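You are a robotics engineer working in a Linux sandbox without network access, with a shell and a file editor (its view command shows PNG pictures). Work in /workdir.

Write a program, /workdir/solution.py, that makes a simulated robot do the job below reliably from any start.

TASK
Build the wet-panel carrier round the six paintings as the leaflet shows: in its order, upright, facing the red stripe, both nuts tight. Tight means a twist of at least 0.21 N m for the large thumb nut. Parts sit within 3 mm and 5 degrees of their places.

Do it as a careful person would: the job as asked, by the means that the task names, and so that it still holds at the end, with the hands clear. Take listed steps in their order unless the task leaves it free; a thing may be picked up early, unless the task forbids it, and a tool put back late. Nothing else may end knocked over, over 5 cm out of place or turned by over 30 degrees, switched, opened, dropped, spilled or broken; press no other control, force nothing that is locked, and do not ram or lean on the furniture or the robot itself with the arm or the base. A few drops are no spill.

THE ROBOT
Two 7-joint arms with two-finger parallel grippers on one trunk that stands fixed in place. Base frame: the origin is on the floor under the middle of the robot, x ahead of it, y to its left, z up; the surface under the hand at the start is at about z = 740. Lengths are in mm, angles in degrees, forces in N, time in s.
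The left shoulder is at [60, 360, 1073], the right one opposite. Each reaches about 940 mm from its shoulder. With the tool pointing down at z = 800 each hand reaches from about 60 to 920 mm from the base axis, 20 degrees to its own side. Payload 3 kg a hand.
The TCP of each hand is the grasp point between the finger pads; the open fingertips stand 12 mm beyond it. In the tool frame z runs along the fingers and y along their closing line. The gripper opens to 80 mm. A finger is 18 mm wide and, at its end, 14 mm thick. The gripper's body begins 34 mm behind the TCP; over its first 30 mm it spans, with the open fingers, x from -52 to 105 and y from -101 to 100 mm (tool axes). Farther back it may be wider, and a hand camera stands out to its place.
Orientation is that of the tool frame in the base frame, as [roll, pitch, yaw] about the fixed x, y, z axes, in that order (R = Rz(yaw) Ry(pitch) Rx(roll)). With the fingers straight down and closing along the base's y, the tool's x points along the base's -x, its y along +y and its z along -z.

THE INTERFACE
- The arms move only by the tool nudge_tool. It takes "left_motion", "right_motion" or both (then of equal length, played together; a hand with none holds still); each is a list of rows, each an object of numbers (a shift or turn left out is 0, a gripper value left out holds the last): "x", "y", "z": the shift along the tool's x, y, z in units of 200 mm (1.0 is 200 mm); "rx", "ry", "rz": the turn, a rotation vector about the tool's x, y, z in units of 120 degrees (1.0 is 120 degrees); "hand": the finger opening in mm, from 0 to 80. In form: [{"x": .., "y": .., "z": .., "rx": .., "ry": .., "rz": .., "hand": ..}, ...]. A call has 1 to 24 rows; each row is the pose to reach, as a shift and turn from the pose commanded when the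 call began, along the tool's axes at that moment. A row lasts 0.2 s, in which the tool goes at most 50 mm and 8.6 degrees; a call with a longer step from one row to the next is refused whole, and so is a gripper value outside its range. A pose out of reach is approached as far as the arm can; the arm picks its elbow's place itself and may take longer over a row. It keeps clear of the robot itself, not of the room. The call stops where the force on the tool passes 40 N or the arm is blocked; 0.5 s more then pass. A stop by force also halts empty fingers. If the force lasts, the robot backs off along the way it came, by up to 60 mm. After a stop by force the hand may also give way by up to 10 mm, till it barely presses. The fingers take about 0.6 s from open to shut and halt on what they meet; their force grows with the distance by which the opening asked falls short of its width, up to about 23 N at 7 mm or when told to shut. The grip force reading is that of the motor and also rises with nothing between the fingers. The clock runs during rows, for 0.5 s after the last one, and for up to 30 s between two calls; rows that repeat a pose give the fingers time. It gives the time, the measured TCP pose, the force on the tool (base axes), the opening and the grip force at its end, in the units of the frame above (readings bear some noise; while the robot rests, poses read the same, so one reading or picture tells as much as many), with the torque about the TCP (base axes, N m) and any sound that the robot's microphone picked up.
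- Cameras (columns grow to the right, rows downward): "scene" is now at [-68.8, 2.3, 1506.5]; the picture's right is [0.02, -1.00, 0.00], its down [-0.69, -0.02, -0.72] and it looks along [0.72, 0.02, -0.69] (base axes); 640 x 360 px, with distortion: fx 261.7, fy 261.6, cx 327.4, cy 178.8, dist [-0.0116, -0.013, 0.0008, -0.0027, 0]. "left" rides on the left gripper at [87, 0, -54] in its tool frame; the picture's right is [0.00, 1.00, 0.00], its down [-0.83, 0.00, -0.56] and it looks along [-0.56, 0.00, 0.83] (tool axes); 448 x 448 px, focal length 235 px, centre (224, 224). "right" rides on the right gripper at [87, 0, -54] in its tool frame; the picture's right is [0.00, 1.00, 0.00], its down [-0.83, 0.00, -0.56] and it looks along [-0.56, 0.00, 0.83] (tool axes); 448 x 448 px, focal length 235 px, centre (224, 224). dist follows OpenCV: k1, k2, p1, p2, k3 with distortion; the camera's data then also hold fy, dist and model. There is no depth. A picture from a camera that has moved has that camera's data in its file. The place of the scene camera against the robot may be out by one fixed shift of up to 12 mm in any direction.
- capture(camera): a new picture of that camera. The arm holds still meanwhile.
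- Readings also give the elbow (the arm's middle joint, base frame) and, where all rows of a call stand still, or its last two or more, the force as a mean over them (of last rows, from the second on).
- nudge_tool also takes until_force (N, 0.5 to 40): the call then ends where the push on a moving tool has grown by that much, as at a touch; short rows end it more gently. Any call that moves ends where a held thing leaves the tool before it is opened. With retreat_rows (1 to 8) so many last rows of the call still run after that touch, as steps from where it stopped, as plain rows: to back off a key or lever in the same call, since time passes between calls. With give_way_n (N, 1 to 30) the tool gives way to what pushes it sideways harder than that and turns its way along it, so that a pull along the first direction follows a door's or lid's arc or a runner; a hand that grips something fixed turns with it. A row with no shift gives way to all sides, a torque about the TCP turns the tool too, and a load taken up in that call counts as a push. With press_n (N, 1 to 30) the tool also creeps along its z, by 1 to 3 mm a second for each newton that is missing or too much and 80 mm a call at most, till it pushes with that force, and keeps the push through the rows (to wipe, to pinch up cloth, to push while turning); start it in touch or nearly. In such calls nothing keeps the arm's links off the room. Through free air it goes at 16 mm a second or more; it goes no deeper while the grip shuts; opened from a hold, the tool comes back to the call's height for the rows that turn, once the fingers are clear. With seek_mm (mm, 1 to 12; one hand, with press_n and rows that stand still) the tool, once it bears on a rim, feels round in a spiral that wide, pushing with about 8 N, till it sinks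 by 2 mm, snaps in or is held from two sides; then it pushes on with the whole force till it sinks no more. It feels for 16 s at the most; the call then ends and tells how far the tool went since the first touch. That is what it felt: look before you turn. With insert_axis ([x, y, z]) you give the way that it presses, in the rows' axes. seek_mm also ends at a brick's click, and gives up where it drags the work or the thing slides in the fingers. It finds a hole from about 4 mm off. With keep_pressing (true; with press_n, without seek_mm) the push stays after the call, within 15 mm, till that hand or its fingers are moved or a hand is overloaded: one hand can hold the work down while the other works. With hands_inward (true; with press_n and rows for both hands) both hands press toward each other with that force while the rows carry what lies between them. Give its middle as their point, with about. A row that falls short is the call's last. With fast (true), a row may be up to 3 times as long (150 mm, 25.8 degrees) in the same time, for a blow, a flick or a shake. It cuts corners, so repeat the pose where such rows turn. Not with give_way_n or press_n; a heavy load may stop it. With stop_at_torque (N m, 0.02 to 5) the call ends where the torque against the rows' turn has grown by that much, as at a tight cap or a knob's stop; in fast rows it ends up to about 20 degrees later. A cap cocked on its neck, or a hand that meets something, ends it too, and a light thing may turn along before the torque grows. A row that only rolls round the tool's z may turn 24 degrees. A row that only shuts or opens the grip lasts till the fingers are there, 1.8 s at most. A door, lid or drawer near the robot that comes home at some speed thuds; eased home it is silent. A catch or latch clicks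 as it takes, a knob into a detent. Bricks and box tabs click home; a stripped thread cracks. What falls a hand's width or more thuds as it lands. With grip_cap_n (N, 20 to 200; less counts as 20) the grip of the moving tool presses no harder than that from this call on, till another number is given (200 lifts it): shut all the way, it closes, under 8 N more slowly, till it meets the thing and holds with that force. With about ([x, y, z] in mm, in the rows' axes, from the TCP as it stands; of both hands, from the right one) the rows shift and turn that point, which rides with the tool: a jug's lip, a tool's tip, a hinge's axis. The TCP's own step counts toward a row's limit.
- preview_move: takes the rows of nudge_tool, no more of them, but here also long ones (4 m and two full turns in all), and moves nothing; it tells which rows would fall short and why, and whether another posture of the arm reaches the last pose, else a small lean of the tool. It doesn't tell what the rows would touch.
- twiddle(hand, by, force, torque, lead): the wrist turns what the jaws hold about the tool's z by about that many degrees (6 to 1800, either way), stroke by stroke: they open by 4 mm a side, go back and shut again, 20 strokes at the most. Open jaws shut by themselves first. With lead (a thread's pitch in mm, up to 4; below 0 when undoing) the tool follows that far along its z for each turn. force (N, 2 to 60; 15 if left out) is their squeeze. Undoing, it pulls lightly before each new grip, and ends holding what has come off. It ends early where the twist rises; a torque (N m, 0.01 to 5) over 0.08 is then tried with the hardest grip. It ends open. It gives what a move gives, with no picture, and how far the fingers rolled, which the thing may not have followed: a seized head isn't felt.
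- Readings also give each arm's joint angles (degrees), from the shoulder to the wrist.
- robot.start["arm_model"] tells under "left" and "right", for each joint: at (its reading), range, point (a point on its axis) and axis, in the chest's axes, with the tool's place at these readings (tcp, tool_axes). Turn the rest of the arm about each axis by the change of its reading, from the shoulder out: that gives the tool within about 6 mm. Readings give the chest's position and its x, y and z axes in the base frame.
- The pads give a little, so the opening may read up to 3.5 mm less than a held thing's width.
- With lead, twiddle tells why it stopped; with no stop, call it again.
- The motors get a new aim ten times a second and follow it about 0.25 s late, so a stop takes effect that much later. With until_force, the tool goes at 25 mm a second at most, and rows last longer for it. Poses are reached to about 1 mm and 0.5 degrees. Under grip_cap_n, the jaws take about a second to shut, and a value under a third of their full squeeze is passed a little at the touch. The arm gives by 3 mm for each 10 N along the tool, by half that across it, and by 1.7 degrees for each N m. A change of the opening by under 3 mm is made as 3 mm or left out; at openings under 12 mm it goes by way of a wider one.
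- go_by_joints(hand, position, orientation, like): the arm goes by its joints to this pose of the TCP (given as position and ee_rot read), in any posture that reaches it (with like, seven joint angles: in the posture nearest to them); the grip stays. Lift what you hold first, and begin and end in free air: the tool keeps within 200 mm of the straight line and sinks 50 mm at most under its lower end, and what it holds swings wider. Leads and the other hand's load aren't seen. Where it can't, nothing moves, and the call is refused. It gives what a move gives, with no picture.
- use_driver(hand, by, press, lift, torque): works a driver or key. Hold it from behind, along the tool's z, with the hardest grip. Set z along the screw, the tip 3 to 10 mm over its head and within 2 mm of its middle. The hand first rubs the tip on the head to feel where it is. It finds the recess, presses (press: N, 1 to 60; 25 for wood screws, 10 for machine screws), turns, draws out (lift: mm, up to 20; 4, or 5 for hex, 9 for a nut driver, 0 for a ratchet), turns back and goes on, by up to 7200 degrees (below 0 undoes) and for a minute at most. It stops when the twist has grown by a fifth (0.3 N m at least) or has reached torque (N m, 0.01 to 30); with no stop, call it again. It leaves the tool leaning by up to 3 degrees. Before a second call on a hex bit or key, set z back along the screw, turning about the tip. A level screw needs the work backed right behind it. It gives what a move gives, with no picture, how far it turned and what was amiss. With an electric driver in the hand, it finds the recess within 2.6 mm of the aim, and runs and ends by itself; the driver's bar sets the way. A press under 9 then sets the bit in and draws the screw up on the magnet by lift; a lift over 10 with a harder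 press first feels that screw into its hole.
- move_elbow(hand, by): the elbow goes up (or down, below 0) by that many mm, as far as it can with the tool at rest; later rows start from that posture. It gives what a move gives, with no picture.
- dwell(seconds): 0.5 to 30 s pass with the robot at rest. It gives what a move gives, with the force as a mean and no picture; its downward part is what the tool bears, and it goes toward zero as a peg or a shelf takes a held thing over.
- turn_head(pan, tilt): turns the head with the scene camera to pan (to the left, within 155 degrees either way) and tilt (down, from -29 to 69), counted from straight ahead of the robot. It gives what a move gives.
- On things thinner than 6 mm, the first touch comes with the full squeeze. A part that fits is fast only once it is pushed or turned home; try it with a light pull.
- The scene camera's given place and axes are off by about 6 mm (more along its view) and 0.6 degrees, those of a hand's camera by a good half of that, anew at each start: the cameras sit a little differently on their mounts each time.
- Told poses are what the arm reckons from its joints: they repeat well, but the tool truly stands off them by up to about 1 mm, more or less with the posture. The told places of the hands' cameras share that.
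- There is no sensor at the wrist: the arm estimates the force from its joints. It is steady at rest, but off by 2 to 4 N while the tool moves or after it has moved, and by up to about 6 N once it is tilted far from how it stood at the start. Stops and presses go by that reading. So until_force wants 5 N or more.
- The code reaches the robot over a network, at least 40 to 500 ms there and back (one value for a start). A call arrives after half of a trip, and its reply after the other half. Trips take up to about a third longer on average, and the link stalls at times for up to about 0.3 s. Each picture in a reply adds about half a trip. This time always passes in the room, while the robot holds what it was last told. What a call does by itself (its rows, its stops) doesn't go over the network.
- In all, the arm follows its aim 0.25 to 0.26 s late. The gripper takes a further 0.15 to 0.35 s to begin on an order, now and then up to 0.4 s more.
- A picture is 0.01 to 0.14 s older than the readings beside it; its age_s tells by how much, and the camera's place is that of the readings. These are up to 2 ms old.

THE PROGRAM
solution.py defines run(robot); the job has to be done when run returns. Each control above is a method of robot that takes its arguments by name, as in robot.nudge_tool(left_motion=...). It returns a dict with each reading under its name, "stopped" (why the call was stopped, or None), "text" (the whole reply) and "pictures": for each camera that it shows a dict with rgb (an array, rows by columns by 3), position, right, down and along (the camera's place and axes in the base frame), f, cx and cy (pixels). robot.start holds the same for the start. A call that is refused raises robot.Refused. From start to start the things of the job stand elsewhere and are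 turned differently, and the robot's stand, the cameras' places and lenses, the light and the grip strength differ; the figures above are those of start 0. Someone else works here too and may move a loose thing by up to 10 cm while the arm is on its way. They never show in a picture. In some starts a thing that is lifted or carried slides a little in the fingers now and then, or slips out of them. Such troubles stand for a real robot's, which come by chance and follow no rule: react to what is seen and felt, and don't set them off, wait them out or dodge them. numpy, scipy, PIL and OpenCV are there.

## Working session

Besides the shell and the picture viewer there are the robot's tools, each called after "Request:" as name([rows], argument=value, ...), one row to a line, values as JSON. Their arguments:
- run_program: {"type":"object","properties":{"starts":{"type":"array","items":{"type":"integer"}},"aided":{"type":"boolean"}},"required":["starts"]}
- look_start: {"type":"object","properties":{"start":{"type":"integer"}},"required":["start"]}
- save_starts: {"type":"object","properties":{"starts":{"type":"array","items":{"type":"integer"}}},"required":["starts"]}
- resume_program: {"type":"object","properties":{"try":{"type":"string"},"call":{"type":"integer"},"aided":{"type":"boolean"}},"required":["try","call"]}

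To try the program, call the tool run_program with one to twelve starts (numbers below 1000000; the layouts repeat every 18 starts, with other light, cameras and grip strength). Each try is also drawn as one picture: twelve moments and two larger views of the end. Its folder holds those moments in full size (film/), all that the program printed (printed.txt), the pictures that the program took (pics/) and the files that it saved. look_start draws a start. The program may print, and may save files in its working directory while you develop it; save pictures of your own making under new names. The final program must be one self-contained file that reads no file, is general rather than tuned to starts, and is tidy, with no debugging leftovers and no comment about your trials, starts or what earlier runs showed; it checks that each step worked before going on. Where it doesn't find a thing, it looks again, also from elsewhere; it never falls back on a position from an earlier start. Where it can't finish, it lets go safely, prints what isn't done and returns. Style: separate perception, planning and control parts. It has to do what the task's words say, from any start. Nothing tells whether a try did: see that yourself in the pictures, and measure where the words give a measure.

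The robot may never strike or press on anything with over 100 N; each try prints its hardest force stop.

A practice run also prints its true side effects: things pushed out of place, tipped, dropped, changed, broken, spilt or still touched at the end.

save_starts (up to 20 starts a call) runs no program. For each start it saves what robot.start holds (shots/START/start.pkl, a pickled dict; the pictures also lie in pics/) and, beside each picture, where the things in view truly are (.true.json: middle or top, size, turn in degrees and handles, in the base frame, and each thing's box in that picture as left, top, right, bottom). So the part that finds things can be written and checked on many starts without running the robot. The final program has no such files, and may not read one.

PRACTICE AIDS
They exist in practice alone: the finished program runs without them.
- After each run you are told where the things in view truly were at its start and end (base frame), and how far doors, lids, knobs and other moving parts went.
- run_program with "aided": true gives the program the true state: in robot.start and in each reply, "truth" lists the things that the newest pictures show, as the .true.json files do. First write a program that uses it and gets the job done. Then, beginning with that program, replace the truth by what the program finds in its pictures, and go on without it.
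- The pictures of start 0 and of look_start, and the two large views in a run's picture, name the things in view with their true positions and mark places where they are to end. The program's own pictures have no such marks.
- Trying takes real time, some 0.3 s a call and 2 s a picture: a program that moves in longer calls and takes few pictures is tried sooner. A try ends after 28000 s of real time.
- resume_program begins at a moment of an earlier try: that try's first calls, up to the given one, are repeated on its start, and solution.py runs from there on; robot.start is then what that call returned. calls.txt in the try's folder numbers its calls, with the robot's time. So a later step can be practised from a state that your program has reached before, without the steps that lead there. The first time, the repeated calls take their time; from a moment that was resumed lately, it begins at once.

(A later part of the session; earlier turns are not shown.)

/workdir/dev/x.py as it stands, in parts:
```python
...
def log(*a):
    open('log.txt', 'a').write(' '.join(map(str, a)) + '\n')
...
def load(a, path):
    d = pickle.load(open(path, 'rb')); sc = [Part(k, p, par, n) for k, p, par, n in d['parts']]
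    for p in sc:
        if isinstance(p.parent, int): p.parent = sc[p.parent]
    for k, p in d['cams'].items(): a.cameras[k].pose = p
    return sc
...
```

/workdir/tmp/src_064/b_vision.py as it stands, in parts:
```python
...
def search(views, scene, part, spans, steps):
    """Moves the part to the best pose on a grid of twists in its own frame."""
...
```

```bash
cd /workdir; f=runs/064_start205/log.txt; grep -n 'trouble the right hand was stopped' $f | head; awk '/N perch/{p=1} p{print} /N fallen/{if(p) exit}' $f | cut -c1-230 | grep -v capture | head -50
```

```text
259:N !!!! trouble the right hand was stopped on its way ['assemble', 'seat_panel', 'reach', 'travel', 'move']
N perch [ 557.3 -233.6] -74.9
  #221 nudge l 1  [574.2, 58.0, 954.9] [179.8, 0.4, 97.2] F [-0.2, -0.2, 0.8] M [0.0, 0.16, 0.15] gap 29.9 q [ 29  16   2 116   0  48 -52] t 390.3 
  #222 go_by l 0 {'like': array([-44., -32.,   0., 146.,  -0.,  67., -44.])} [329.2, 620.7, 1100.1] [179.9, 0.1, -179.8] F [-1.3, -1.3, 2.3] M [0.23, -0.05, 0.09] gap 29.9 q [-42 -32  -2 146  -1  66 -43] t 393.4 
  #223 nudge l 1  [330.1, 620.2, 1100.1] [179.9, 0.0, -180.0] F [-1.3, -1.3, 2.2] M [0.24, -0.06, 0.09] gap 29.9 q [-42 -32  -2 146  -1  66 -43] t 394.4 
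  #224 go_by r 0 {'like': array([ -6.,  32.,   0., 105.,  61.,  69.,  47.])} [681.6, -280.0, 907.1] [-179.8, -54.9, 89.9] F [0.9, 0.5, 0.3] M [-0.09, -0.06, 0.25] gap 29.9 q [ -6  32   1 105  60  69  47] t 397.7 
  #225 nudge r 2  [681.6, -279.8, 827.7] [-180.0, -55.0, 90.3] F [0.2, 0.7, 0.9] M [-0.11, 0.05, 0.4] gap 16.1 q [ -7  41   2 102  62  65  41] t 398.9 
N sight guard base [ 0.3 -0.8 -0. ] own [-0.2 -0.   0.   0.2  0.  -0. ] [ 0.87 27.58] T d[ 0.7 -0.6  0. ] yaw -0.0 tilt 0
  #228 nudge r 9 {'until_force': 14.0} [680.3, -280.9, 792.4] [180.0, -54.9, 90.1] F [1.3, 0.9, 0.9] M [-0.04, -0.04, 0.48] gap 16.1 q [ -7  45   2 100  63  64  39] t 403.7 
  #229 nudge r 7 {'until_force': 9.0} [680.8, -259.6, 778.3] [-179.9, -54.9, 90.1] F [1.0, 0.9, 2.0] M [-0.13, -0.01, 0.29] gap 16.1 q [ -6  47   3 100  65  61  39] t 405.9 
  #230 nudge r 1  [680.8, -260.0, 778.3] [-179.9, -54.9, 90.1] F [1.1, 0.8, 2.1] M [-0.12, -0.02, 0.29] gap 3.2 q [ -6  47   3 100  65  61  39] t 407.6 
  #231 nudge r 6 {'until_force': 14.0} [680.9, -259.7, 800.2] [-179.9, -54.9, 90.1] F [1.2, 0.9, -0.8] M [0.12, 0.06, 0.26] gap 3.2 q [ -6  44   3 101  64  62  40] t 409.7 
N hold guard k 0 [0.75 0.75] [-0. -0. -0.] T d[ 0.6 -0.3  0.2] yaw -0.3 tilt 0
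  #234 nudge r 3  [680.1, -260.5, 917.7] [-179.8, -54.8, 90.0] F [0.7, 1.1, 0.5] M [-0.05, 0.06, 0.32] gap 3.2 q [ -6  30   2 106  61  67  49] t 413.3 
  #235 go_by r 0 {'like': array([-10.,  22.,   0., 118.,  50.,  77.,  37.])} [577.4, -307.1, 918.4] [-179.8, -54.9, 105.0] F [0.5, 2.7, -0.5] M [-0.08, 0.03, 0.35] gap 3.2 q [-10  22   0 117  50  78  37] t 414.9 
  #236 nudge r 3  [577.7, -307.3, 797.9] [-179.8, -54.9, 105.0] F [1.1, 0.9, -0.3] M [0.06, 0.12, 0.32] gap 3.2 q [-10  37   1 114  52  70  29] t 416.5 
N hold guard k 0 [0.78 0.78] [-0.  0. -0.] T d[-0.7 -1.   0.2] yaw -0.1 tilt 0
  #239 nudge r 14 {'until_force': 6.0} [577.6, -307.1, 773.3] [-179.8, -55.0, 105.0] F [0.7, 1.5, 2.8] M [-0.07, 0.19, 0.37] gap 3.2 q [-10  40   1 112  53  69  27] t 422.2 
  #240 nudge r 1  [577.8, -307.0, 772.4] [-179.8, -54.9, 105.0] F [1.7, 1.4, -0.6] M [-0.05, 0.11, 0.43] gap 13.3 q [-10  41   1 112  53  68  27] t 423.7 
  #241 nudge r 9  [557.5, -234.2, 762.1] [-179.7, -19.9, 104.8] F [-0.1, -1.2, 0.6] M [0.18, -0.09, 0.18] gap 13.3 q [ 15  30  -2 128  45  31  47] t 426.4 
  #242 nudge r 1  [557.2, -233.8, 762.1] [-179.7, -19.9, 104.9] F [-0.2, -1.4, 0.4] M [0.19, -0.05, 0.17] gap 3.9 q [ 14  30  -2 128  45  31  47] t 427.9 
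  #243 nudge r 2  [557.2, -233.9, 777.6] [-179.7, -19.9, 104.9] F [0.9, -0.5, -1.4] M [0.18, 0.21, 0.21] gap 3.9 q [ 15  28  -3 129  43  32  48] t 429.1 
N held guard k 1 [0.63 0.68] [-1.5 -0.5  0. ] T d[-0.3  0.3 -0.3] yaw -0.0 tilt 0
  #246 nudge r 5  [557.3, -233.4, 911.1] [-179.7, -19.9, 104.9] F [2.1, 0.7, 0.6] M [0.03, 0.23, 0.18] gap 0.0 q [ 18  10  -8 132  31  45  62] t 432.8 stopped in row 4 (right hand): the held thing left the tool; the commanded pose
      stopped in row 4 (right hand): the held thing left the tool; the commanded pose is now the measured one
N !!!! trouble the right hand was stopped on its way ['assemble', 'seat_panel', 'reach', 'travel', 'move']
  #247 nudge l 1  [330.3, 620.1, 1100.0] [179.9, 0.0, -180.0] F [-0.7, -1.0, 0.3] M [0.2, 0.02, 0.06] gap 40.0 q [-42 -32  -2 146  -1  66 -43] t 434.1 
  #248 nudge r 1  [557.3, -233.3, 911.2] [-179.7, -19.9, 104.9] F [2.3, 0.7, 0.8] M [0.03, 0.24, 0.19] gap 9.9 q [ 18  10  -8 132  31  45  62] t 435.6 
  #249 nudge r 12 {'until_force': 20.0} [557.1, -233.7, 999.5] [-179.7, -19.9, 104.9] F [0.0, -0.3, -0.4] M [0.03, 0.06, 0.16] gap 9.9 q [ 18   1  -9 129  24  55  69] t 440.0 
  #250 go_by r 0 {'like': array([-44., -32.,   0., 146.,   0.,  67., -44.])} [329.4, -620.2, 1100.3] [179.8, 0.0, -180.0] F [0.5, 1.1, 1.4] M [0.01, 0.03, 0.02] gap 9.9 q [-42 -32  -2 146  -1  67 -43] t 443.7 
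  #251 nudge r 1  [329.8, -620.2, 1100.2] [179.8, -0.1, -180.0] F [0.4, 1.2, 1.2] M [0.01, 0.01, 0.03] gap 9.9 q [-42 -32  -2 146  -1  67 -43] t 444.8 
  #252 go_by l 0 {'like': array([-15., -12.,   0., 129.,  -4.,  78., -13.])} [469.7, 481.0, 1080.5] [-179.8, -15.0, -180.0] F [-0.5, -0.1, 0.7] M [0.09, 0.0, 0.08] gap 40.0 q [-15 -12   0 129  -4  78 -14] t 447.4 
  #253 nudge l 1  [470.2, 479.9, 1080.1] [-179.8, -15.0, -180.0] F [-0.9, -0.4, 1.2] M [0.13, 0.06, 0.07] gap 80.0 q [-15 -12   0 129  -4  78 -14] t 449.6 
  #256 go_by l 0 {'like': array([-12.,  24.,   0.,  85., -15.,  77., -68.])} [700.4, 539.7, 1080.1] [179.8, -15.2, 119.9] F [-1.3, 0.4, -0.2] M [-0.07, -0.02, 0.14] gap 80.0 q [-13  24   2  85 -16  77 -67] t 453.9 
  #257 nudge l 1  [700.0, 539.8, 1079.9] [179.7, -15.1, 120.0] F [-0.6, 0.7, -0.1] M [-0.18, 0.06, 0.21] gap 80.0 q [-13  23   2  85 -16  77 -67] t 455.0 
  #260 go_by l 0 {'like': array([ 12.,  24.,   0.,  83., -14.,  78., -65.])} [719.6, 270.8, 1079.9] [179.9, -15.1, 99.8] F [-1.4, -1.3, 1.1] M [0.05, -0.15, 0.15] gap 80.0 q [ 11  24   1  84 -15  78 -65] t 459.4 
  #261 nudge l 1  [719.5, 270.2, 1080.1] [179.8, -15.1, 99.9] F [-1.0, -0.9, 0.4] M [0.07, -0.04, 0.23] gap 80.0 q [ 11  24   1  83 -15  78 -65] t 461.2 
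  #264 go_by l 0 {'like': array([ 27.,  -6.,   0., 121.,   2.,  79.,   7.])} [469.6, 139.7, 1080.5] [179.9, -14.9, 160.0] F [-0.6, -0.4, 1.2] M [0.16, 0.03, 0.14] gap 80.0 q [ 21  -6   6 121   2  79   6] t 465.9 
  #265 nudge l 1  [469.9, 139.8, 1080.3] [180.0, -15.0, 159.9] F [-0.5, -0.4, 1.0] M [0.16, 0.05, 0.15] gap 80.0 q [ 21  -6   6 121   2  79   6] t 466.9 
  #268 go_by l 0 {'like': array([ 17.,  13.,   0., 101.,  16.,  68.,  80.])} [640.2, 139.7, 1080.1] [-180.0, -15.1, -109.9] F [-0.4, -0.9, 0.6] M [0.21, 0.1, 0.06] gap 80.0 q [ 16  13   0 101  16  68  80] t 471.9 
  #269 nudge l 1  [640.0, 139.6, 1080.1] [-180.0, -15.1, -110.0] F [-0.4, -0.8, 0.5] M [0.21, 0.11, 0.06] gap 80.0 q [ 16  13   0 101  16  68  80] t 473.0 
  #272 go_by l 0 {'like': array([ 13.,  -8.,   0., 126.,   1.,  47.,  -2.])} [599.6, 229.9, 1109.5] [-180.0, 15.1, 164.9] F [-1.8, -1.2, 0.8] M [0.12, 0.04, -0.03] gap 80.0 q [ 13  -8   0 126   1  46  -2] t 477.9 
  #273 nudge l 1  [599.7, 229.9, 1109.6] [-179.9, 15.1, 165.0] F [-1.6, -1.6, 1.3] M [0.15, 0.02, 0.02] gap 80.0 q [ 13  -8   0 126   1  46  -2] t 479.1 
  #276 go_by l 0 {'like': array([-44., -32.,   0., 146.,  -0.,  67., -44.])} [330.0, 620.0, 1100.3] [-179.9, 0.1, 179.9] F [-0.1, 0.1, 0.0] M [0.04, 0.14, 0.05] gap 80.0 q [-42 -32  -2 146  -1  66 -44] t 483.8 
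  #277 nudge l 1  [330.0, 620.0, 1100.2] [-179.9, 0.1, 179.8] F [-0.1, 0.2, -0.1] M [0.04, 0.13, 0.04] gap 80.0 q [-42 -32  -2 146  -1  66 -44] t 484.9 
  #278 go_by r 0 {'like': array([-15., -12.,   0., 129.,  -4.,  78., -13.])} [469.1, -480.5, 1079.6] [179.8, -15.2, -179.8] F [0.2, -0.3, 0.5] M [0.09, 0.18, 0.14] gap 9.9 q [-14 -12   0 129  -4  78 -14] t 487.5 
  #279 nudge r 1  [470.3, -480.6, 1080.0] [179.8, -15.2, -179.8] F [-0.1, -0.1, 0.4] M [-0.05, 0.09, 0.14] gap 80.0 q [-14 -12   0 128  -4  78 -14] t 490.1 
  #282 go_by r 0 {'like': array([-12.,  24.,   0.,  85., -15.,  77., -68.])} [700.4, -539.9, 1080.0] [179.8, -15.0, -120.1] F [0.3, -1.6, -0.1] M [0.06, -0.08, 0.08] gap 80.0 q [-13  24   1  84 -15  78 -67] t 494.4 
  #283 nudge r 1  [700.2, -540.1, 1080.0] [179.9, -14.9, -120.3] F [0.6, -1.5, -0.2] M [0.09, -0.04, 0.09] gap 80.0 q [-13  24   1  84 -15  77 -67] t 495.5 
  #286 go_by r 0 {'like': array([ 12.,  24.,   0.,  83., -14.,  79., -65.])} [719.6, -270.9, 1079.8] [-179.9, -14.9, -100.2] F [-0.1, 0.5, 3.1] M [0.09, -0.07, 0.06] gap 80.0 q [ 11  24   1  83 -14  78 -64] t 500.0 
  #287 nudge r 1  [720.5, -269.7, 1079.5] [-179.9, -14.9, -100.2] F [-0.3, 0.3, 2.7] M [0.01, -0.17, 0.02] gap 80.0 q [ 11  24   1  83 -14  78 -64] t 501.8 
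```

```bash
cd /workdir; f=runs/064_start200/log.txt; awk '/rescue call 362/{p=1} p{print} /N fallen/{if(p) exit}' $f | cut -c1-230 | grep -v capture | head -12; cat dev/sh.py | head -40
```

```text
N == rescue call 362 Carry ('left', '(528.25 -159.91 749.00 | yaw -150.00 p 0.00 r 0.00)')
  #363 nudge l 1  [527.7, 79.7, 907.6] [179.8, 3.8, -18.1] F [1.2, 0.3, -1.3] M [-0.04, 0.12, 0.02] gap 79.8 q [  29   14    2  125    1   44 -168] t 827.8 
  #364 go_by l 0 {'like': array([ -6.,  11.,   0., 162., 104.,  88., -83.])} [410.1, 198.6, 908.4] [-90.1, -0.1, -159.9] F [4.4, 3.8, 0.3] M [0.0, 0.02, -0.97] gap 79.8 q [ -4  11  -3 162 104  89 -83] t 831.5 
  #365 nudge l 4  [409.4, 197.6, 747.6] [-90.1, -0.1, -160.1] F [4.2, 4.9, 1.6] M [0.19, -0.06, -1.02] gap 28.6 q [  -7   47    0  144  102   92 -100] t 833.8 
  #366 nudge l 17 {'until_force': 9.0} [417.2, 176.6, 747.4] [-90.1, -0.1, -159.9] F [2.5, 4.6, 2.5] M [0.3, 0.2, -0.85] gap 28.6 q [  -6   47    2  143  106   91 -100] t 836.8 stopped in row 10 (left hand): the force on the tool 
      stopped in row 10 (left hand): the force on the tool changed by as much as was asked; the commanded pose now lies on the row's line, as far along as the tool got
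N !!!! trouble the fingers met something at the wall ['recover', 'carry']
  #367 nudge l 1  [417.5, 176.0, 747.6] [-90.2, -0.1, -159.6] F [1.8, 3.9, 1.5] M [0.25, 0.25, -0.86] gap 38.6 q [  -6   47    2  143  106   91 -100] t 838.6 
  #368 nudge l 6 {'until_force': 20.0} [402.6, 218.6, 748.2] [-90.2, -0.1, -159.8] F [5.4, 3.2, 0.7] M [0.2, -0.04, -1.1] gap 38.6 q [  -9   47   -2  144  100   93 -101] t 841.6 
  #369 nudge r 1  [329.9, -619.9, 1099.9] [-180.0, 0.1, 179.9] F [0.6, -0.3, -0.3] M [-0.05, 0.04, -0.03] gap 80.1 q [-42 -32  -2 146  -1  66 -43] t 842.9 
  #370 nudge l 4  [402.3, 218.6, 908.3] [-90.0, -0.2, -160.1] F [4.1, 4.6, 0.3] M [-0.14, 0.0, -1.14] gap 38.6 q [ -9  11  -2 162  99  89 -83] t 845.1 
  #371 go_by l 0 {'like': array([-15., -12.,   0., 129.,  -4.,  78., -13.])} [469.9, 480.2, 1080.2] [-179.8, -14.7, 179.9] F [1.7, 0.0, -1.3] M [-0.1, -0.01, -0.09] gap 38.6 q [-13 -12  -2 129  -4  78 -13] t 848.9 
from h import *
# sh.py run start shots...   (raw pictures)
run=sorted(glob.glob(f'/workdir/runs/{int(sys.argv[1]):03d}_start{sys.argv[2]}*'))[-1]
S=pickle.load(open(run+'/shots.pkl','rb')); want=sys.argv[3:]
pick=[s for s in S if s[0] in want] if '-' not in want[0] else [s for s in S if int(want[0].split('-')[0])<=int(s[0])<=int(want[0].split('-')[1])]
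mosaic([np.array(s[2]['pictures'][s[1]]['rgb'])[::-1,::-1] for s in pick],'/workdir/tmp/m1.png',3,[s[0]+s[1] for s in pick])
```

```bash
cd /workdir; python -c "
import pickle;print(pickle.load(open('runs/064_start200/front.pkl','rb')), pickle.load(open('runs/064_start200/area.pkl','rb')))"; cd dev; python sh.py 64 200 340-362; sed -n '/^Carry/,$p' ../src/e_planning.py | head -220
```

```text
451.2492826833173 [[ 468.24928268 -534.90791392]
 [ 870.96052526  734.79612226]]
Carry = namedtuple("Carry", "hand grip width spot")
Push = namedtuple("Push", "hand gap poses")
# A cost, how far from a slab's side and from its top the fingers take it, and their lean.
CORNER_WAYS = ((0, 14, 14, 45), (0.3, 14, 14, 30), (0.3, 14, 14, 60), (0.6, 15, 25, 72), (0.6, 30, 15, 10),
               (2, 1, 4, 50), (2, 0, 7, 66))
# How much wider than a slab the fingers come, and how far from the table's edge a slab's middle has to stay.
PINCH_PLAY, EDGE_MARGIN = 13.0, 22.0


def pinch_list(kind):
    """Grips on a slab's faces near a corner, each with the stance in which it lets the slab be stood: upright or on its side."""
    (middle, width, _, height), pinches = SLABS[kind], []
    for turn in {"guard": (0, 180), "painting": (0,), "wall": (0, 90, -90)}[kind]:
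        stance, sideways = frame(pitch=turn) @ inverse(middle), turn % 180 > 0
        wide, high = (height, width) if sideways else (width, height)
        for end, camera, (cost, along, down, lean) in itertools.product((0, 180), (0, 180), CORNER_WAYS):
            tool = frame(yaw=end) @ tool_pose(wide - along, 0, max(high - down, 0), 0, -lean) @ frame(yaw=camera)
            if Solids([(tool, PALM_BOXES)]).lowest() > 5 - high:
                pinches.append(Pinch(cost + 4 * sideways, not sideways, stance, inverse(stance) @ tool))
    return pinches


def empty_places(parts, part):
    return next(places for left, places in open_steps(parts) if part in left)


def step_cost(parts, part):
    """The cost of taking a part from where it is to one of the empty places of its step."""
    return min(choose(parts, part, seats, floor_of(parts).pose).cost for seats in empty_places(parts, part))


def astray(parts, part):
    """Whether a slab lies about, or stands where it can't be taken in the usual way."""
    return part.kind in SLABS and part.parent is None and (tilt_of(part.pose) > 3 or step_cost(parts, part) == np.inf)


class Rescue:
    """Plans the next move toward setting a slab upright.

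    It is pinched by a corner and stood on the table. If no finger gets under it, it first has to overhang the
    table's edge: a guard is carried there by its edges, and the wider slabs are slid there.
    """

    def __init__(self, parts, part, area, front, linkages):
        self.parts, self.part, self.area, self.front, self.linkages = parts, part, area, front, linkages
        self.rooms = [empty_room(hand, [thing for thing in parts if thing is not part], front) for hand in HANDS]
        self.pinches, self.width = pinch_list(part.kind), HANDLING[part.kind].width
        self.slab = part.pose @ SLABS[part.kind][0]
        self.footing = frame(*self.slab[:2, 3], TABLE, yaw_of(self.slab))
        self.flat = inverse(self.footing) @ on_table(part, levelled(part, SLABS[part.kind][0][:3, 1]))
        self.gap = 8.0 if part.kind == "guard" else 40.0

    def plan(self):
        """A carry, a push, or a chore that clears the way for one; None if nothing helps."""
        plan = self.standing()
        if plan is None and self.front and abs(self.slab[2, 1]) > 0.9:
            plan = self.carrying() or self.pushing() or self.chore()
        return plan

    def fitting(self, pose, wanted):
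        """The pinches that fit the slab at a pose with the wanted room, each with its cost and the room of its hand."""
        for room, pinch in itertools.product(self.rooms, self.pinches):
            tools = [pose @ pinch.pose @ frame(z=-back) for back in (0, 25, 50)]
            if all(room.spare(tool, self.width + PINCH_PLAY) > wanted for tool in tools):
                leeway = min(self.linkages[room.hand].leeway(room.hand, tool) for tool in tools[::2] + [raised(tools[0], 120)])
                if leeway > wanted:
                    spare = room.spare(tools[0], self.width + PINCH_PLAY)
                    yield pinch.cost + max(15 - leeway, 0) / 5 + max(12 - spare, 0) / 4, room, pinch

    def next_cost(self, pose):
        """The cost of going on from a pose of the slab."""
        if abs(pose[2, 2]) < 0.9:
            return 0.0 if any(pinch.upright for _, _, pinch in self.fitting(pose, 8.0)) else np.inf
        twin = Part(self.part.kind, on_table(self.part, upright(pose)), name=self.part.name)
        return step_cost([twin if part is self.part else part for part in self.parts], twin) / 2

    def carry(self, room, grip, width, stance, xs):
        """A carry with a grip to the best free place near by, in a stance and at one of the xs; None if there is none."""
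        (low, high), best = self.area, (np.inf, None)
        grid = itertools.product(xs, np.arange(low[1] + 75, high[1] - 75, 30))
        for way_cost, x, y in sorted((np.hypot(x - self.slab[0, 3], y - self.slab[1, 3]) / 250, x, y) for x, y in grid):
            for yaw in range(0, 360, 20) if way_cost < best[0] else ():
                pose = on_table(self.part, frame(x, y, 0, yaw) @ stance)
                gap, tool = Solids([(pose, self.part.shape.hull)]).gap_to(room.things), raised(pose @ grip, 3)
                cost = way_cost + max(50 - gap, 0) / 20 if gap > 15 else np.inf
                if cost < best[0]:
                    cost += strain(room, [tool, tool @ frame(z=-50), raised(tool, 80)], width + PINCH_PLAY, 15.0)
                if cost < best[0]:
                    best = min(best, (cost + self.next_cost(pose), Carry(room.hand, grip, width, pose)), key=lambda answer: answer[0])
        return best[1]

    def standing(self):
        xs = np.arange(self.area[0][0] + 60, self.area[1][0] - 60, 20)
        best = sorted(self.fitting(self.part.pose, 2.0), key=lambda answer: answer[0])[:4]
        return next(filter(None, (self.carry(room, pinch.pose, self.width, pinch.stance, xs) for _, room, pinch in best)), None)

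    def edge_grips(self, pose):
        """The rooms and grips of the hands that can take a lying guard at a pose by its two long edges."""
        slab = pose @ SLABS["guard"][0]
        if self.part.kind == "guard" and abs(slab[2, 2]) < 0.12 and abs(slab[2, 0]) < 0.2:
            for along, turn, room in itertools.product((0, 25, -25, 45, -45), (0, 180), self.rooms):
                tool = tool_pose(*apply(slab, (along, 0, 0)) + 10.3 * Z, yaw_of(slab) + turn)
                if strain(room, [raised(tool, 4), raised(tool, 50)], GUARD_HEIGHT + PINCH_PLAY) < 4:
                    yield room, inverse(pose) @ tool

    def carrying(self):
        xs, best = [self.front + EDGE_MARGIN], itertools.islice(self.edge_grips(self.part.pose), 4)
        return next(filter(None, (self.carry(room, grip, GUARD_HEIGHT, self.flat, xs) for room, grip in best)), None)

    def presses(self):
        """The hands' rooms, and tool poses over the slab's footing at which the fingertips press on it; the best first."""
        _, width, half, height = SLABS[self.part.kind]
        places = ((0, 0), (0.4, 0), (-0.4, 0), (0, 0.5), (0, -0.5), (0.7, 0), (-0.7, 0))
        points = apply(inverse(self.footing) @ self.slab, [(x * width, half * np.sign(self.slab[2, 1]), z * height) for x, z in places])
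        return [(room, tool_pose(*point + (1 + abs(lean) / 6) * Z, turn, lean) @ frame(z=-12))
                for lean in (0, -20, 20) for point in points for turn in range(0, 360, 45) for room in self.rooms]

    def can_press(self, room, tool):
        return tool[0, 3] > self.front + 10 and reach_left(room.hand, tool) > 8 and room.spare(tool, self.gap) > 4

    def swept(self, footing):
        """The box that has to be free for the slab to lie on a footing."""
        corners = apply(self.flat, box_corners(np.array(self.part.shape.bounds)))
        return footing, np.array([[corners.min(0), corners.max(0) + 30 * Z]])

    def way_out(self):
        """The footings over which the slab can be slid to where it can be taken, drawing away from what it lies on; or None."""
        presses, last_x = self.presses(), min(self.front + EDGE_MARGIN, self.footing[0, 3])
        heap, seen, order = [(0.0, 0, 0.0, [self.footing], -np.inf)], set(), itertools.count(1)
        while heap and len(seen) < 5000:
            _, _, cost, footings, before = heapq.heappop(heap)
            footing, (x, y) = footings[-1], footings[-1][:2, 3]
            cell = round(x / 12), round(y / 12), round(yaw_of(footing) / 12)
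            if cell in seen or len(footings) > 1 and not (x < self.area[1][0] and self.area[0][1] < y < self.area[1][1]):
                continue
            gaps = Solids([self.swept(footing)]).gaps_to(self.rooms[0].things)
            if (gaps < np.minimum(before - 0.3, 3)).any():
                continue
            seen.add(cell)
            index = next((index for index, (room, tool) in enumerate(presses) if self.can_press(room, footing @ tool)), None)
            if index is None:
                continue
            presses.insert(0, presses.pop(index))
            if len(footings) > 1 and (gaps.min() > 25 and any(self.edge_grips(footing @ self.flat))
                                      or x <= last_x and any(self.fitting(footing @ self.flat, 8.0))):
                return footings
            steps = [frame(x=15), frame(x=-15), frame(y=15), frame(y=-15), frame(yaw=12), frame(yaw=-12)]
            for price, after in zip((1, 1, 1, 1, 1.6, 1.6, 1), [footing @ step for step in steps] + [frame(x=-15) @ footing]):
                after[0, 3] = max(after[0, 3], last_x)
                total = cost + price * (1 + np.clip(25 - gaps.min(), 0, 25) / 40)
                heapq.heappush(heap, (total + (after[0, 3] - last_x) / 8, next(order), total, footings + [after], gaps))
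        return None

    def pushing(self):
        """The first stretch of the way out, as far as one press takes the slab before it is looked at again."""
        footings = itertools.takewhile(lambda footing: abs(wrap(yaw_of(footing) - yaw_of(self.footing))) < 50, self.way_out() or [])
        footings, answers = list(footings)[:14], [(-np.inf, None)]
        for index, (room, tool) in enumerate(self.presses()):
            poses = list(itertools.takewhile(lambda pose: self.can_press(room, pose), (footing @ tool for footing in footings)))
            if len(poses) > 1:
                answers.append((len(poses) - index / 40, Push(room.hand, self.gap, poses)))
        return max(answers, key=lambda answer: answer[0])[1]

    def chore(self):
        """A small part to put aside because it blocks the way out."""
        part, fixed = self.part, [thing for thing in self.parts if thing not in loose(self.parts)]
        footings = Rescue(fixed, part, self.area, self.front, self.linkages).way_out()
        if footings is None:
            return None
        seated = Part(part.kind, empty_places(self.parts, part)[0][0], floor_of(self.parts), part.name)
        parts = [thing for thing in self.parts if thing is not part] + [seated, Part(part.kind, part.pose, name="obstacle")]
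        return next(iter(clearing(parts, self.area, [], [self.swept(footing) for footing in footings])[1]), None)
```

View /workdir/tmp/m1.png

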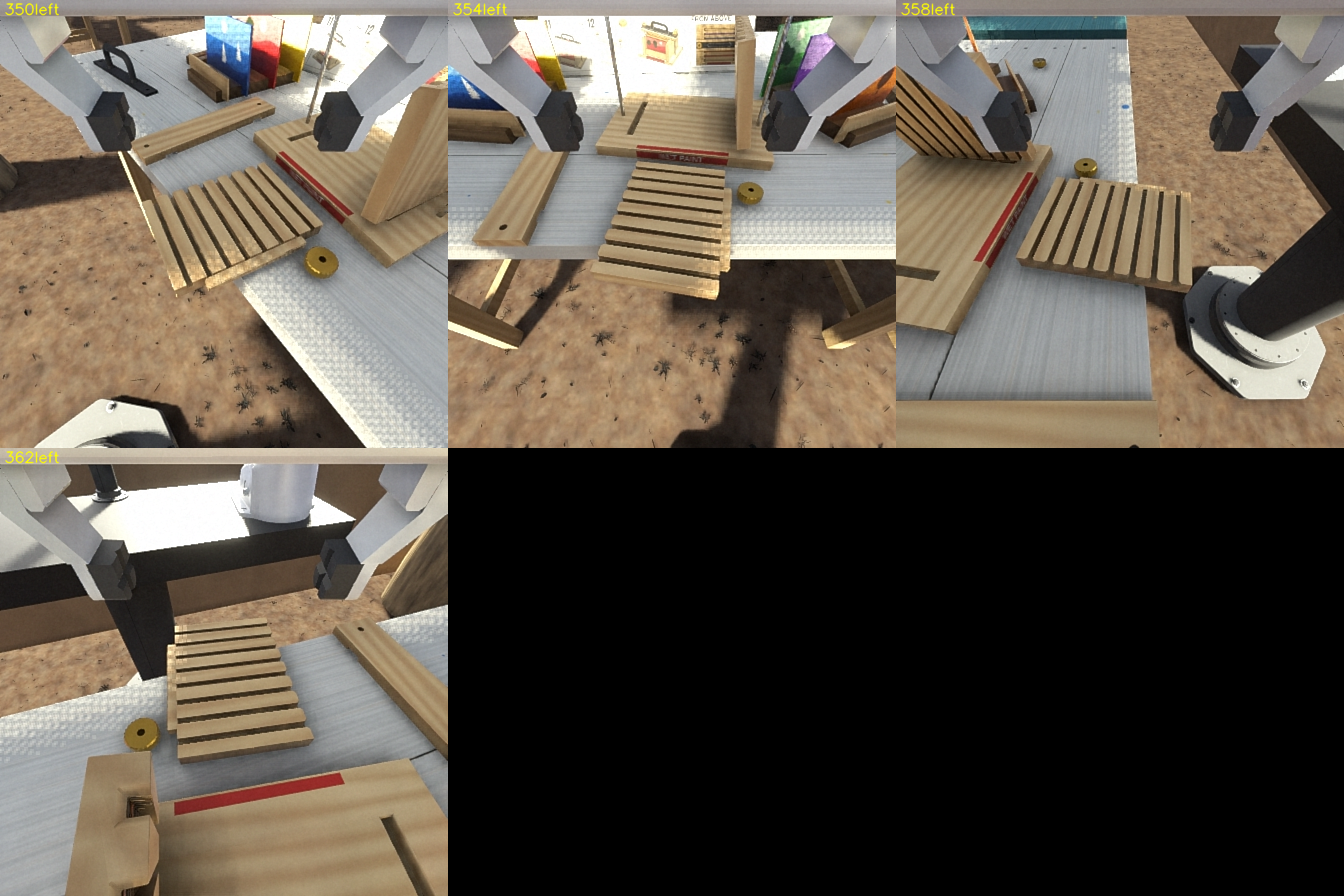

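```bash
cd /workdir; f=runs/064_start200/log.txt; awk '/rescue call 269/{p=1} p{print} /rescue call 338/{if(p) exit}' $f | grep -v capture | sed -e 's/q \[.*\] t/t/' -e 's/  */ /g' | cut -c1-190 | grep -v 'go_by' | head -60
```

```text
N == rescue call 269 Push ('left', 14, array([567., 93., 763.]), np.float64(-36.0))
 #270 nudge l 2 [771.8, 117.9, 962.9] [180.0, 3.8, -0.1] F [2.8, 1.6, -0.8] M [-0.28, 0.12, 0.09] gap 79.8 t 590.2 
 #272 nudge l 4 [687.8, 102.6, 803.6] [180.0, 0.2, 128.0] F [1.4, 2.2, -0.7] M [-0.26, 0.02, -0.01] gap 39.8 t 596.5 
 #273 nudge l 12 {'until_force': 6.0} [687.5, 102.8, 784.3] [179.9, 0.1, 128.0] F [2.5, 1.5, 0.1] M [-0.27, 0.2, 0.07] gap 39.8 t 600.3 stopped in row 12 (left hand): the force on the tool c
 stopped in row 12 (left hand): the force on the tool changed by as much as was asked; the commanded pose now lies on the row's line, as far along as the tool got
 #274 nudge l 1 {'press_n': 9.0} [688.3, 103.2, 784.1] [179.9, 0.2, 128.0] F [0.3, 3.1, 7.8] M [-0.14, 0.19, 0.18] gap 39.8 t 601.6 
 #275 nudge l 4 {'press_n': 9.0} [684.6, 104.8, 784.0] [179.9, 0.1, 116.2] F [4.4, -1.8, 9.5] M [-0.05, 0.25, -0.07] gap 39.5 t 603.4 
 #276 nudge l 3 {'press_n': 9.0} [671.8, 102.8, 783.9] [179.9, 0.1, 116.2] F [4.4, 1.0, 8.9] M [-0.03, 0.13, -0.06] gap 39.8 t 605.1 
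 #277 nudge l 4 {'press_n': 9.0} [657.1, 95.6, 783.8] [179.9, 0.0, 116.3] F [4.4, 3.4, 11.1] M [-0.16, 0.33, -0.08] gap 39.5 t 607.1 
 #278 nudge l 4 {'press_n': 9.0} [643.9, 88.1, 783.9] [179.6, -0.1, 116.0] F [5.5, 2.6, 8.2] M [-0.13, 0.01, 0.09] gap 40.3 t 609.0 
 #279 nudge l 4 {'press_n': 9.0} [640.8, 93.3, 784.0] [179.9, 0.1, 104.2] F [2.1, -0.2, 8.8] M [-0.05, -0.2, 0.06] gap 39.8 t 611.0 
 #280 nudge l 3 {'press_n': 9.0} [628.2, 91.1, 783.9] [-180.0, -0.1, 103.8] F [5.8, 1.9, 8.5] M [-0.15, -0.01, 0.02] gap 40.3 t 612.7 
 #281 nudge l 4 {'press_n': 9.0} [625.7, 97.5, 783.8] [180.0, 0.1, 92.3] F [3.2, 2.8, 10.8] M [0.04, -0.29, 0.14] gap 40.0 t 614.6 
 #282 nudge l 3 {'press_n': 9.0} [611.1, 95.6, 784.0] [-180.0, 0.1, 92.0] F [6.3, 1.1, 8.8] M [-0.14, -0.07, -0.09] gap 40.3 t 616.3 
 #283 nudge l 4 {'press_n': 9.0} [594.7, 96.3, 784.1] [-179.8, 0.1, 91.9] F [4.5, 1.5, 7.2] M [-0.12, -0.14, 0.03] gap 40.0 t 618.3 
 #284 nudge l 3 {'press_n': 9.0} [581.1, 96.5, 784.0] [179.8, -0.1, 92.4] F [4.7, 0.1, 7.7] M [-0.15, -0.17, 0.05] gap 40.3 t 620.0 
 #285 nudge l 4 {'press_n': 9.0} [566.9, 97.0, 784.0] [-179.9, 0.0, 91.9] F [3.2, -0.6, 9.1] M [-0.09, -0.24, 0.0] gap 39.8 t 621.8 
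 #286 nudge l 4 {'press_n': 9.0} [550.5, 97.4, 783.6] [-179.9, -0.1, 92.0] F [5.0, 2.1, 7.7] M [-0.27, -0.06, 0.0] gap 40.3 t 623.7 
 #287 nudge l 3 {'press_n': 9.0} [533.8, 97.0, 780.6] [-179.7, 0.1, 92.4] F [1.3, 1.7, 3.3] M [-0.25, 0.15, 0.07] gap 39.5 t 625.4 
 #288 nudge l 4 [534.5, 97.6, 828.9] [-179.3, 0.0, 92.4] F [1.2, 0.5, -1.1] M [-0.11, 0.03, 0.0] gap 39.8 t 627.5 
 #289 nudge l 2 [534.8, 97.4, 908.6] [-179.3, 0.1, 92.5] F [2.2, 0.4, -2.1] M [-0.04, 0.18, -0.12] gap 39.8 t 629.0 
 #291 nudge l 1 [559.5, 70.1, 914.1] [179.9, -9.3, -108.2] F [1.8, 2.9, -0.2] M [-0.52, 0.2, -0.06] gap 79.8 t 635.6 
 #295 nudge l 1 [508.7, 93.3, 904.7] [179.9, 3.9, 179.9] F [2.6, -0.1, -1.0] M [-0.1, 0.32, 0.11] gap 79.8 t 642.0 
 #299 nudge l 1 [548.7, 148.2, 905.1] [-180.0, 3.7, 108.1] F [1.2, 0.2, -1.3] M [-0.16, 0.12, -0.01] gap 79.8 t 649.1 
 #303 nudge l 1 [621.8, 110.9, 904.6] [180.0, 3.6, 18.2] F [1.0, 1.0, -0.7] M [-0.07, 0.05, 0.03] gap 79.8 t 656.0 
N fallen wall True views 4 None [612. 91. 763.] tilt 90 [(666, 0.87), (608, 0.83)] [] T d[-1.4 0.2 -0.5] yaw -76.4 tilt 90
=== dump c305 at call 305
N == rescue call 305 Push ('left', 12, array([473., 92., 763.]), np.float64(-12.0))
 #307 nudge l 2 [611.4, 95.3, 803.7] [-180.0, -0.1, 99.2] F [1.1, 1.3, -0.8] M [-0.17, 0.11, 0.0] gap 39.8 t 683.0 
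 #308 nudge l 12 {'until_force': 6.0} [612.3, 95.1, 784.0] [179.9, -0.1, 99.2] F [1.1, 0.7, -0.2] M [-0.09, 0.15, -0.07] gap 39.8 t 687.0 stopped in row 12 (left hand): the force on the tool
 stopped in row 12 (left hand): the force on the tool changed by as much as was asked; the commanded pose now lies on the row's line, as far along as the tool got
 #309 nudge l 1 {'press_n': 9.0} [612.3, 95.0, 783.9] [179.9, 0.1, 99.2] F [0.3, 2.3, 7.5] M [-0.1, 0.23, -0.14] gap 39.8 t 688.5 
 #310 nudge l 5 {'press_n': 9.0} [612.5, 95.1, 783.9] [179.9, 0.0, 87.5] F [2.5, 2.0, 8.1] M [-0.18, -0.01, 0.12] gap 39.5 t 690.5 
 #311 nudge l 4 {'press_n': 9.0} [597.6, 94.9, 784.0] [179.8, -0.1, 87.0] F [6.2, 1.9, 9.6] M [-0.34, 0.36, 0.04] gap 40.0 t 692.4 
 #312 nudge l 4 {'press_n': 9.0} [581.7, 95.5, 783.9] [179.8, 0.2, 87.0] F [5.4, 3.0, 7.5] M [-0.05, 0.17, -0.03] gap 39.8 t 694.4 
 #313 nudge l 3 {'press_n': 9.0} [567.4, 94.9, 783.7] [179.8, 0.1, 87.1] F [5.1, 1.5, 8.2] M [-0.16, 0.09, -0.12] gap 40.3 t 696.0 
 #314 nudge l 4 {'press_n': 9.0} [551.3, 95.9, 784.2] [179.7, 0.1, 87.1] F [3.5, 3.4, 10.1] M [-0.18, -0.14, 0.12] gap 39.8 t 698.0 
 #315 nudge l 3 {'press_n': 9.0} [535.2, 95.3, 782.2] [-179.7, 0.0, 87.1] F [2.3, 1.4, 7.0] M [-0.26, -0.12, -0.02] gap 39.5 t 699.6 
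 #316 nudge l 3 {'press_n': 9.0} [522.3, 95.5, 781.1] [-179.6, -0.1, 87.1] F [4.8, 1.3, 5.1] M [-0.2, 0.05, 0.07] gap 40.3 t 701.2 
 #317 nudge l 4 {'press_n': 9.0} [506.5, 94.4, 779.2] [179.6, 0.1, 87.1] F [1.7, 1.1, 6.6] M [-0.23, -0.17, -0.02] gap 39.8 t 703.2 
 #318 nudge l 3 {'press_n': 9.0} [492.4, 95.2, 778.1] [180.0, 0.1, 87.5] F [3.9, 1.3, 5.4] M [-0.31, -0.13, -0.04] gap 40.0 t 704.9 
 #319 nudge l 4 {'press_n': 9.0} [475.6, 96.0, 769.2] [-179.5, -0.6, 87.0] F [3.4, 1.4, 2.4] M [-0.21, 0.06, 0.09] gap 40.0 t 706.7 
 #320 nudge l 1 {'press_n': 9.0} [473.2, 96.1, 768.8] [179.9, 0.0, 87.0] F [3.0, 1.4, 6.0] M [-0.28, 0.03, 0.17] gap 39.8 t 707.9 
 #321 nudge l 4 [472.5, 96.8, 815.9] [-179.7, -0.1, 87.0] F [2.4, 0.6, -1.2] M [-0.01, 0.25, -0.08] gap 39.8 t 709.8 
 #322 nudge l 1 [472.3, 97.3, 854.7] [-179.6, 0.1, 87.3] F [2.2, 0.8, -1.3] M [-0.1, 0.09, 0.08] gap 39.8 t 711.1 
 #324 nudge l 1 [438.9, 45.0, 905.2] [179.8, 3.9, -126.1] F [2.0, 0.6, -1.2] M [0.03, 0.19, 0.01] gap 79.8 t 717.7 
 #328 nudge l 1 [415.5, 91.6, 904.8] [180.0, 3.8, 179.9] F [1.9, -0.2, -0.6] M [0.13, 0.11, -0.03] gap 79.8 t 724.0 
 #332 nudge l 1 [472.8, 149.3, 904.3] [-179.9, 3.7, 90.0] F [1.8, 0.0, -0.3] M [-0.01, 0.08, -0.01] gap 79.8 t 731.4 
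 #336 nudge l 1 [530.6, 91.5, 904.4] [180.0, 3.6, 0.1] F [1.2, 1.1, -0.9] M [-0.4, 0.04, 0.0] gap 79.8 t 738.3 
N fallen wall True views 4 None [502. 92. 748.] tilt 90 [(646, 0.88), (575, 0.84)] [] T d[-2. 0.7 -0. ] yaw -80.9 tilt 90
=== dump c338 at call 338
N == rescue call 338 Push ('left', 3, array([473., 97., 748.]), np.float64(0.0))
```

```bash
cd /workdir; cat > dev/t120.py <<'E'
import glob,re,sys
# slides and slip-outs in the dev logs
for f in sorted(glob.glob('/workdir/runs/0[3-9]*/log.txt')):
    run=f.split('/')[-2]
    if int(run[:3])<int(sys.argv[1]): continue
    L=open(f).read().split('\n'); cur=None; ev=[]
    for i,l in enumerate(L):
        if l.startswith('N == choice') or l.startswith('N == rescue') or l.startswith('N plan'):
            if ev: print(run,cur,ev)
            cur=' '.join(l.split()[3:5]); ev=[]
        m=re.match(r'N held (.*?) k (\d+) \[.*?\] \[(.*?)\]',l)
        if m:
            v=[float(x) for x in m.group(3).split()]
            if abs(v[1])>4 or abs(v[2])>5: ev.append(('slid',v[1],v[2]))
        if 'the held thing left the tool' in l and l.startswith('  #'):
            m=re.search(r'\[([-\d.]+), ([-\d.]+), ([-\d.]+)\]',l); ev.append(('OUT',l.split()[1],float(m.group(3))))
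    if ev: print(run,cur,ev)
E
python dev/t120.py 40 | cut -c1-200
```

```text
045_start110 green painting [('OUT', 'nudge', 863.9)]
045_start113 orange painting [('OUT', 'nudge', 863.8)]
045_start114 handle left [('OUT', 'nudge', 958.4)]
045_start115 green painting [('OUT', 'nudge', 966.0)]
045_start116 blue painting [('OUT', 'nudge', 863.0)]
045_start116 orange painting [('OUT', 'nudge', 872.7)]
046_start110 guard left [('slid', 7.1, 1.5), ('slid', 5.5, 0.5)]
046_start110 guard right [('slid', 5.8, 0.8), ('slid', 5.9, 0.4), ('OUT', 'nudge', 963.2)]
046_start113 guard right [('slid', 19.2, 0.1)]
046_start113 guard left [('slid', 9.6, 0.2), ('slid', 5.5, -0.3)]
046_start113 handle left [('slid', -3.1, 10.5), ('slid', 14.2, 10.9), ('slid', -6.4, 8.2), ('slid', 7.2, 6.2), ('slid', 5.5, 6.6), ('slid', 10.6, 7.6)]
046_start114 guard left [('slid', 5.2, 0.1)]
046_start114 guard right [('OUT', 'nudge', 919.9)]
046_start114 guard right [('slid', 4.9, 0.7), ('slid', -5.7, -4.7)]
046_start114 handle left [('OUT', 'go_by', 1015.0)]
046_start116 guard right [('slid', 4.8, -0.7)]
046_start116 guard left [('slid', 9.2, -0.0)]
046_start116 blue painting [('slid', -5.0, 0.2)]
046_start116 yellow painting [('slid', -5.3, 1.1)]
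046_start116 handle left [('OUT', 'nudge', 782.0)]
046_start117 guard left [('slid', 9.3, 0.4), ('slid', -10.2, -8.8), ('slid', 5.2, 0.1), ('slid', -6.1, 12.0), ('slid', -1.0, 12.1)]
046_start117 guard left [('slid', 4.6, 0.7), ('slid', 7.1, -0.3), ('slid', -10.2, 15.2), ('slid', 14.0, -0.6), ('slid', -7.8, -16.4)]
046_start117 guard left [('slid', 5.0, 0.8), ('slid', 7.9, 0.4)]
046_start117 guard left [('slid', 13.9, 0.1)]
046_start117 red painting [('slid', 4.2, 0.1)]
046_start117 handle left [('OUT', 'nudge', 781.5)]
046_start121 [-6, -58, [('slid', 14.9, 0.3), ('slid', -14.5, 0.3)]
046_start122 guard right [('slid', 11.8, -0.2)]
046_start123 yellow painting [('slid', 17.8, -0.1)]
046_start123 handle left [('slid', 5.9, -0.2), ('slid', -18.5, 8.5), ('slid', 20.6, -0.1)]
046_start124 guard left [('slid', 11.7, 0.8), ('slid', 5.0, 0.1)]
046_start124 guard right [('slid', 8.8, 0.8), ('slid', 6.6, -0.2)]
046_start124 handle right [('slid', 5.6, 0.0), ('slid', 5.9, -0.2)]
048_start110 wall left [('slid', 16.9, 0.4)]
048_start110 green painting [('slid', 13.5, 1.6), ('OUT', 'nudge', 971.8)]
048_start110 green painting [('slid', 13.1, -1.0)]
048_start110 handle left [('slid', -16.6, 20.6), ('slid', -11.2, -1.4), ('slid', -11.0, -0.5), ('slid', -8.4, 2.9), ('slid', 8.8, 7.5)]
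048_start111 [-48, -31, [('slid', 12.6, -0.0)]
048_start111 [-48, -31, [('OUT', 'nudge', 956.6)]
048_start111 bar right [('OUT', 'nudge', 898.0)]
048_start111 handle left [('slid', 12.1, -1.0)]
048_start111 nut right [('OUT', 'go_by', 1002.1)]
048_start114 bar left [('OUT', 'nudge', 898.9)]
048_start114 handle left [('OUT', 'nudge', 931.0)]
048_start114 handle left [('slid', 0.5, 6.6), ('slid', 8.8, 0.2)]
048_start115 bar right [('slid', 1.4, 7.6)]
048_start116 guard right [('OUT', 'nudge', 976.3)]
048_start116 orange painting [('OUT', 'nudge', 949.6)]
048_start116 handle left [('slid', 8.9, -0.1)]
048_start117 handle left [('slid', 5.6, 0.8), ('slid', 14.3, -1.0), ('slid', 8.5, -0.7)]
048_start121 green painting [('OUT', 'nudge', 1020.5)]
048_start122 purple painting [('slid', 13.0, 0.0)]
048_start125 handle left [('slid', 8.9, -0.1)]
053_start126 None [('OUT', 'nudge', 858.9)]
054_start138 wall right [('slid', 9.5, 0.2)]
054_start138 wall left [('slid', 17.2, 0.3)]
054_start142 blue painting [('OUT', 'nudge', 950.3)]
054_start142 orange painting [('slid', 11.6, 0.3)]
054_start146 blue painting [('slid', 16.7, 0.3)]
054_start149 wall left [('OUT', 'go_by', 1063.7)]
055_start153 guard left [('slid', -4.7, -4.8)]
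056_start157 [-6, -58, [('OUT', 'nudge', 956.2)]
056_start157 yellow painting [('OUT', 'nudge', 979.8)]
056_start157 nut left [('OUT', 'nudge', 878.9)]
056_start158 bar right [('slid', -4.3, 1.0)]
056_start159 purple painting [('slid', 15.6, 0.1)]
056_start160 wall left [('OUT', 'nudge', 883.8)]
056_start161 bar left [('OUT', 'nudge', 765.1)]
056_start162 red painting [('slid', 4.3, 0.3)]
058_start165 wall left [('slid', 21.7, 0.9)]
059_start174 [-69, -147, [('OUT', 'nudge', 885.5)]
059_start174 wall left [('slid', 17.6, 0.3)]
062_start183 None [('slid', 2.3, 14.9)]
063_start190 purple painting [('slid', 15.5, 0.0)]
063_start192 guard left [('OUT', 'nudge', 790.0)]
063_start192 guard right [('slid', 11.1, -2.4)]
063_start192 guard right [('slid', 9.7, -4.0), ('slid', 12.4, 1.6), ('slid', 7.2, -2.4), ('slid', 9.5, -0.8)]
063_start196 guard left [('slid', 5.7, 8.1)]
063_start196 nut left [('OUT', 'go_by', 1009.5)]
063_start197 purple painting [('OUT', 'nudge', 950.7)]
064_start196 wall left [('slid', -6.2, -0.4), ('slid', 7.1, 0.9)]
064_start196 nut left [('OUT', 'nudge', 909.4)]
064_start196 nut left [('OUT', 'nudge', 990.3)]
064_start196 nut right [('OUT', 'go_by', 1061.3)]
064_start196 nut right [('slid', 14.5, 8.5), ('slid', -11.1, -8.1)]
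064_start200 wall right [('slid', 15.9, 0.2), ('OUT', 'go_by', 1063.6)]
064_start202 bar right [('slid', 2.9, 7.0)]
064_start205 guard right [('OUT', 'nudge', 911.1)]
064_start206 red painting [('slid', 4.4, 0.5)]
```

```bash
cd /workdir/dev; python - <<'E'
import pickle
S=pickle.load(open('/workdir/runs/064_start200/shots.pkl','rb'))
for s in S:
    if 140<int(s[0])<365:
        T=[t for t in s[2].get('truth') or [] if 'wall' in t['name']]
        print(s[0],s[1],[(t['centre'],t['yaw'],t['tilt']) for t in T])
E
python sh.py 64 200 255-303
```

```text
143 right [([652.0, -3.0, 804.0], 81.0, 0), ([795.0, -314.0, 805.0], 79.0, 0)]
149 right [([652.0, -3.0, 804.0], 81.0, 0), ([795.0, -315.0, 807.0], 79.0, 0)]
159 left [([652.0, -3.0, 804.0], 81.0, 0), ([713.0, 118.0, 763.0], -28.0, 90)]
163 left [([652.0, -3.0, 804.0], 81.0, 0), ([713.0, 118.0, 763.0], -28.0, 90)]
167 left [([652.0, -3.0, 804.0], 81.0, 0), ([713.0, 118.0, 763.0], -28.0, 90)]
171 left [([652.0, -3.0, 804.0], 81.0, 0), ([713.0, 118.0, 763.0], -28.0, 90)]
175 left [([652.0, -3.0, 804.0], 81.0, 0), ([713.0, 118.0, 763.0], -28.0, 90)]
179 left [([652.0, -3.0, 804.0], 81.0, 0), ([713.0, 118.0, 763.0], -28.0, 90)]
185 right [([652.0, -3.0, 804.0], 81.0, 0), ([713.0, 118.0, 763.0], -28.0, 90)]
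189 right [([652.0, -3.0, 804.0], 81.0, 0), ([713.0, 118.0, 763.0], -28.0, 90)]
193 right [([652.0, -3.0, 804.0], 81.0, 0), ([713.0, 118.0, 763.0], -28.0, 90)]
197 right [([652.0, -3.0, 804.0], 81.0, 0), ([713.0, 118.0, 763.0], -28.0, 90)]
201 right [([652.0, -3.0, 804.0], 81.0, 0), ([713.0, 118.0, 763.0], -28.0, 90)]
205 right [([652.0, -3.0, 804.0], 81.0, 0), ([713.0, 118.0, 763.0], -28.0, 90)]
211 left [([652.0, -3.0, 804.0], 81.0, 0), ([713.0, 118.0, 763.0], -28.0, 90)]
215 left [([652.0, -3.0, 804.0], 81.0, 0), ([713.0, 118.0, 763.0], -28.0, 90)]
219 left [([652.0, -3.0, 804.0], 81.0, 0), ([713.0, 118.0, 763.0], -28.0, 90)]
223 left [([652.0, -3.0, 804.0], 81.0, 0), ([713.0, 118.0, 763.0], -28.0, 90)]
228 left [([652.0, -3.0, 804.0], 81.0, 0), ([713.0, 118.0, 763.0], -28.0, 90)]
233 left [([652.0, -3.0, 804.0], 81.0, 0), ([713.0, 118.0, 763.0], -28.0, 90)]
236 left [([652.0, -3.0, 804.0], 81.0, 0), ([713.0, 118.0, 763.0], -28.0, 90)]
241 left [([652.0, -3.0, 804.0], 81.0, 0), ([713.0, 118.0, 763.0], -28.0, 90)]
244 left [([652.0, -3.0, 804.0], 81.0, 0), ([713.0, 118.0, 763.0], -28.0, 90)]
248 left [([652.0, -3.0, 804.0], 81.0, 0), ([713.0, 118.0, 763.0], -28.0, 90)]
252 left [([652.0, -3.0, 804.0], 81.0, 0), ([713.0, 118.0, 763.0], -28.0, 90)]
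257 left [([652.0, -3.0, 804.0], 81.0, 0), ([713.0, 118.0, 763.0], -28.0, 90)]
261 left [([652.0, -3.0, 804.0], 81.0, 0), ([713.0, 118.0, 763.0], -28.0, 90)]
265 left [([652.0, -3.0, 804.0], 81.0, 0), ([713.0, 118.0, 763.0], -28.0, 90)]
269 left [([652.0, -3.0, 804.0], 81.0, 0), ([713.0, 118.0, 763.0], -28.0, 90)]
293 left [([652.0, 8.0, 810.0], 82.0, 12), ([611.0, 91.0, 763.0], -162.0, 90)]
297 left [([652.0, 8.0, 810.0], 82.0, 12), ([611.0, 91.0, 763.0], -162.0, 90)]
301 left [([652.0, 8.0, 810.0], 82.0, 12), ([611.0, 91.0, 763.0], -162.0, 90)]
305 left [([652.0, 8.0, 810.0], 82.0, 12), ([611.0, 91.0, 763.0], -162.0, 90)]
326 left [([652.0, 8.0, 810.0], 82.0, 12), ([500.0, 93.0, 748.0], -175.0, 90)]
330 left [([652.0, 8.0, 810.0], 82.0, 12), ([500.0, 93.0, 748.0], -175.0, 90)]
334 left [([652.0, 8.0, 810.0], 82.0, 12), ([500.0, 93.0, 748.0], -175.0, 90)]
338 left [([652.0, 8.0, 810.0], 82.0, 12), ([500.0, 93.0, 748.0], -175.0, 90)]
350 left [([652.0, 8.0, 810.0], 82.0, 12), ([479.0, 97.0, 748.0], 179.0, 90)]
354 left [([652.0, 8.0, 810.0], 82.0, 12), ([479.0, 97.0, 748.0], 179.0, 90)]
358 left [([652.0, 8.0, 810.0], 82.0, 12), ([479.0, 97.0, 748.0], 179.0, 90)]
362 left [([652.0, 8.0, 810.0], 82.0, 12), ([479.0, 97.0, 748.0], 179.0, 90)]
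```

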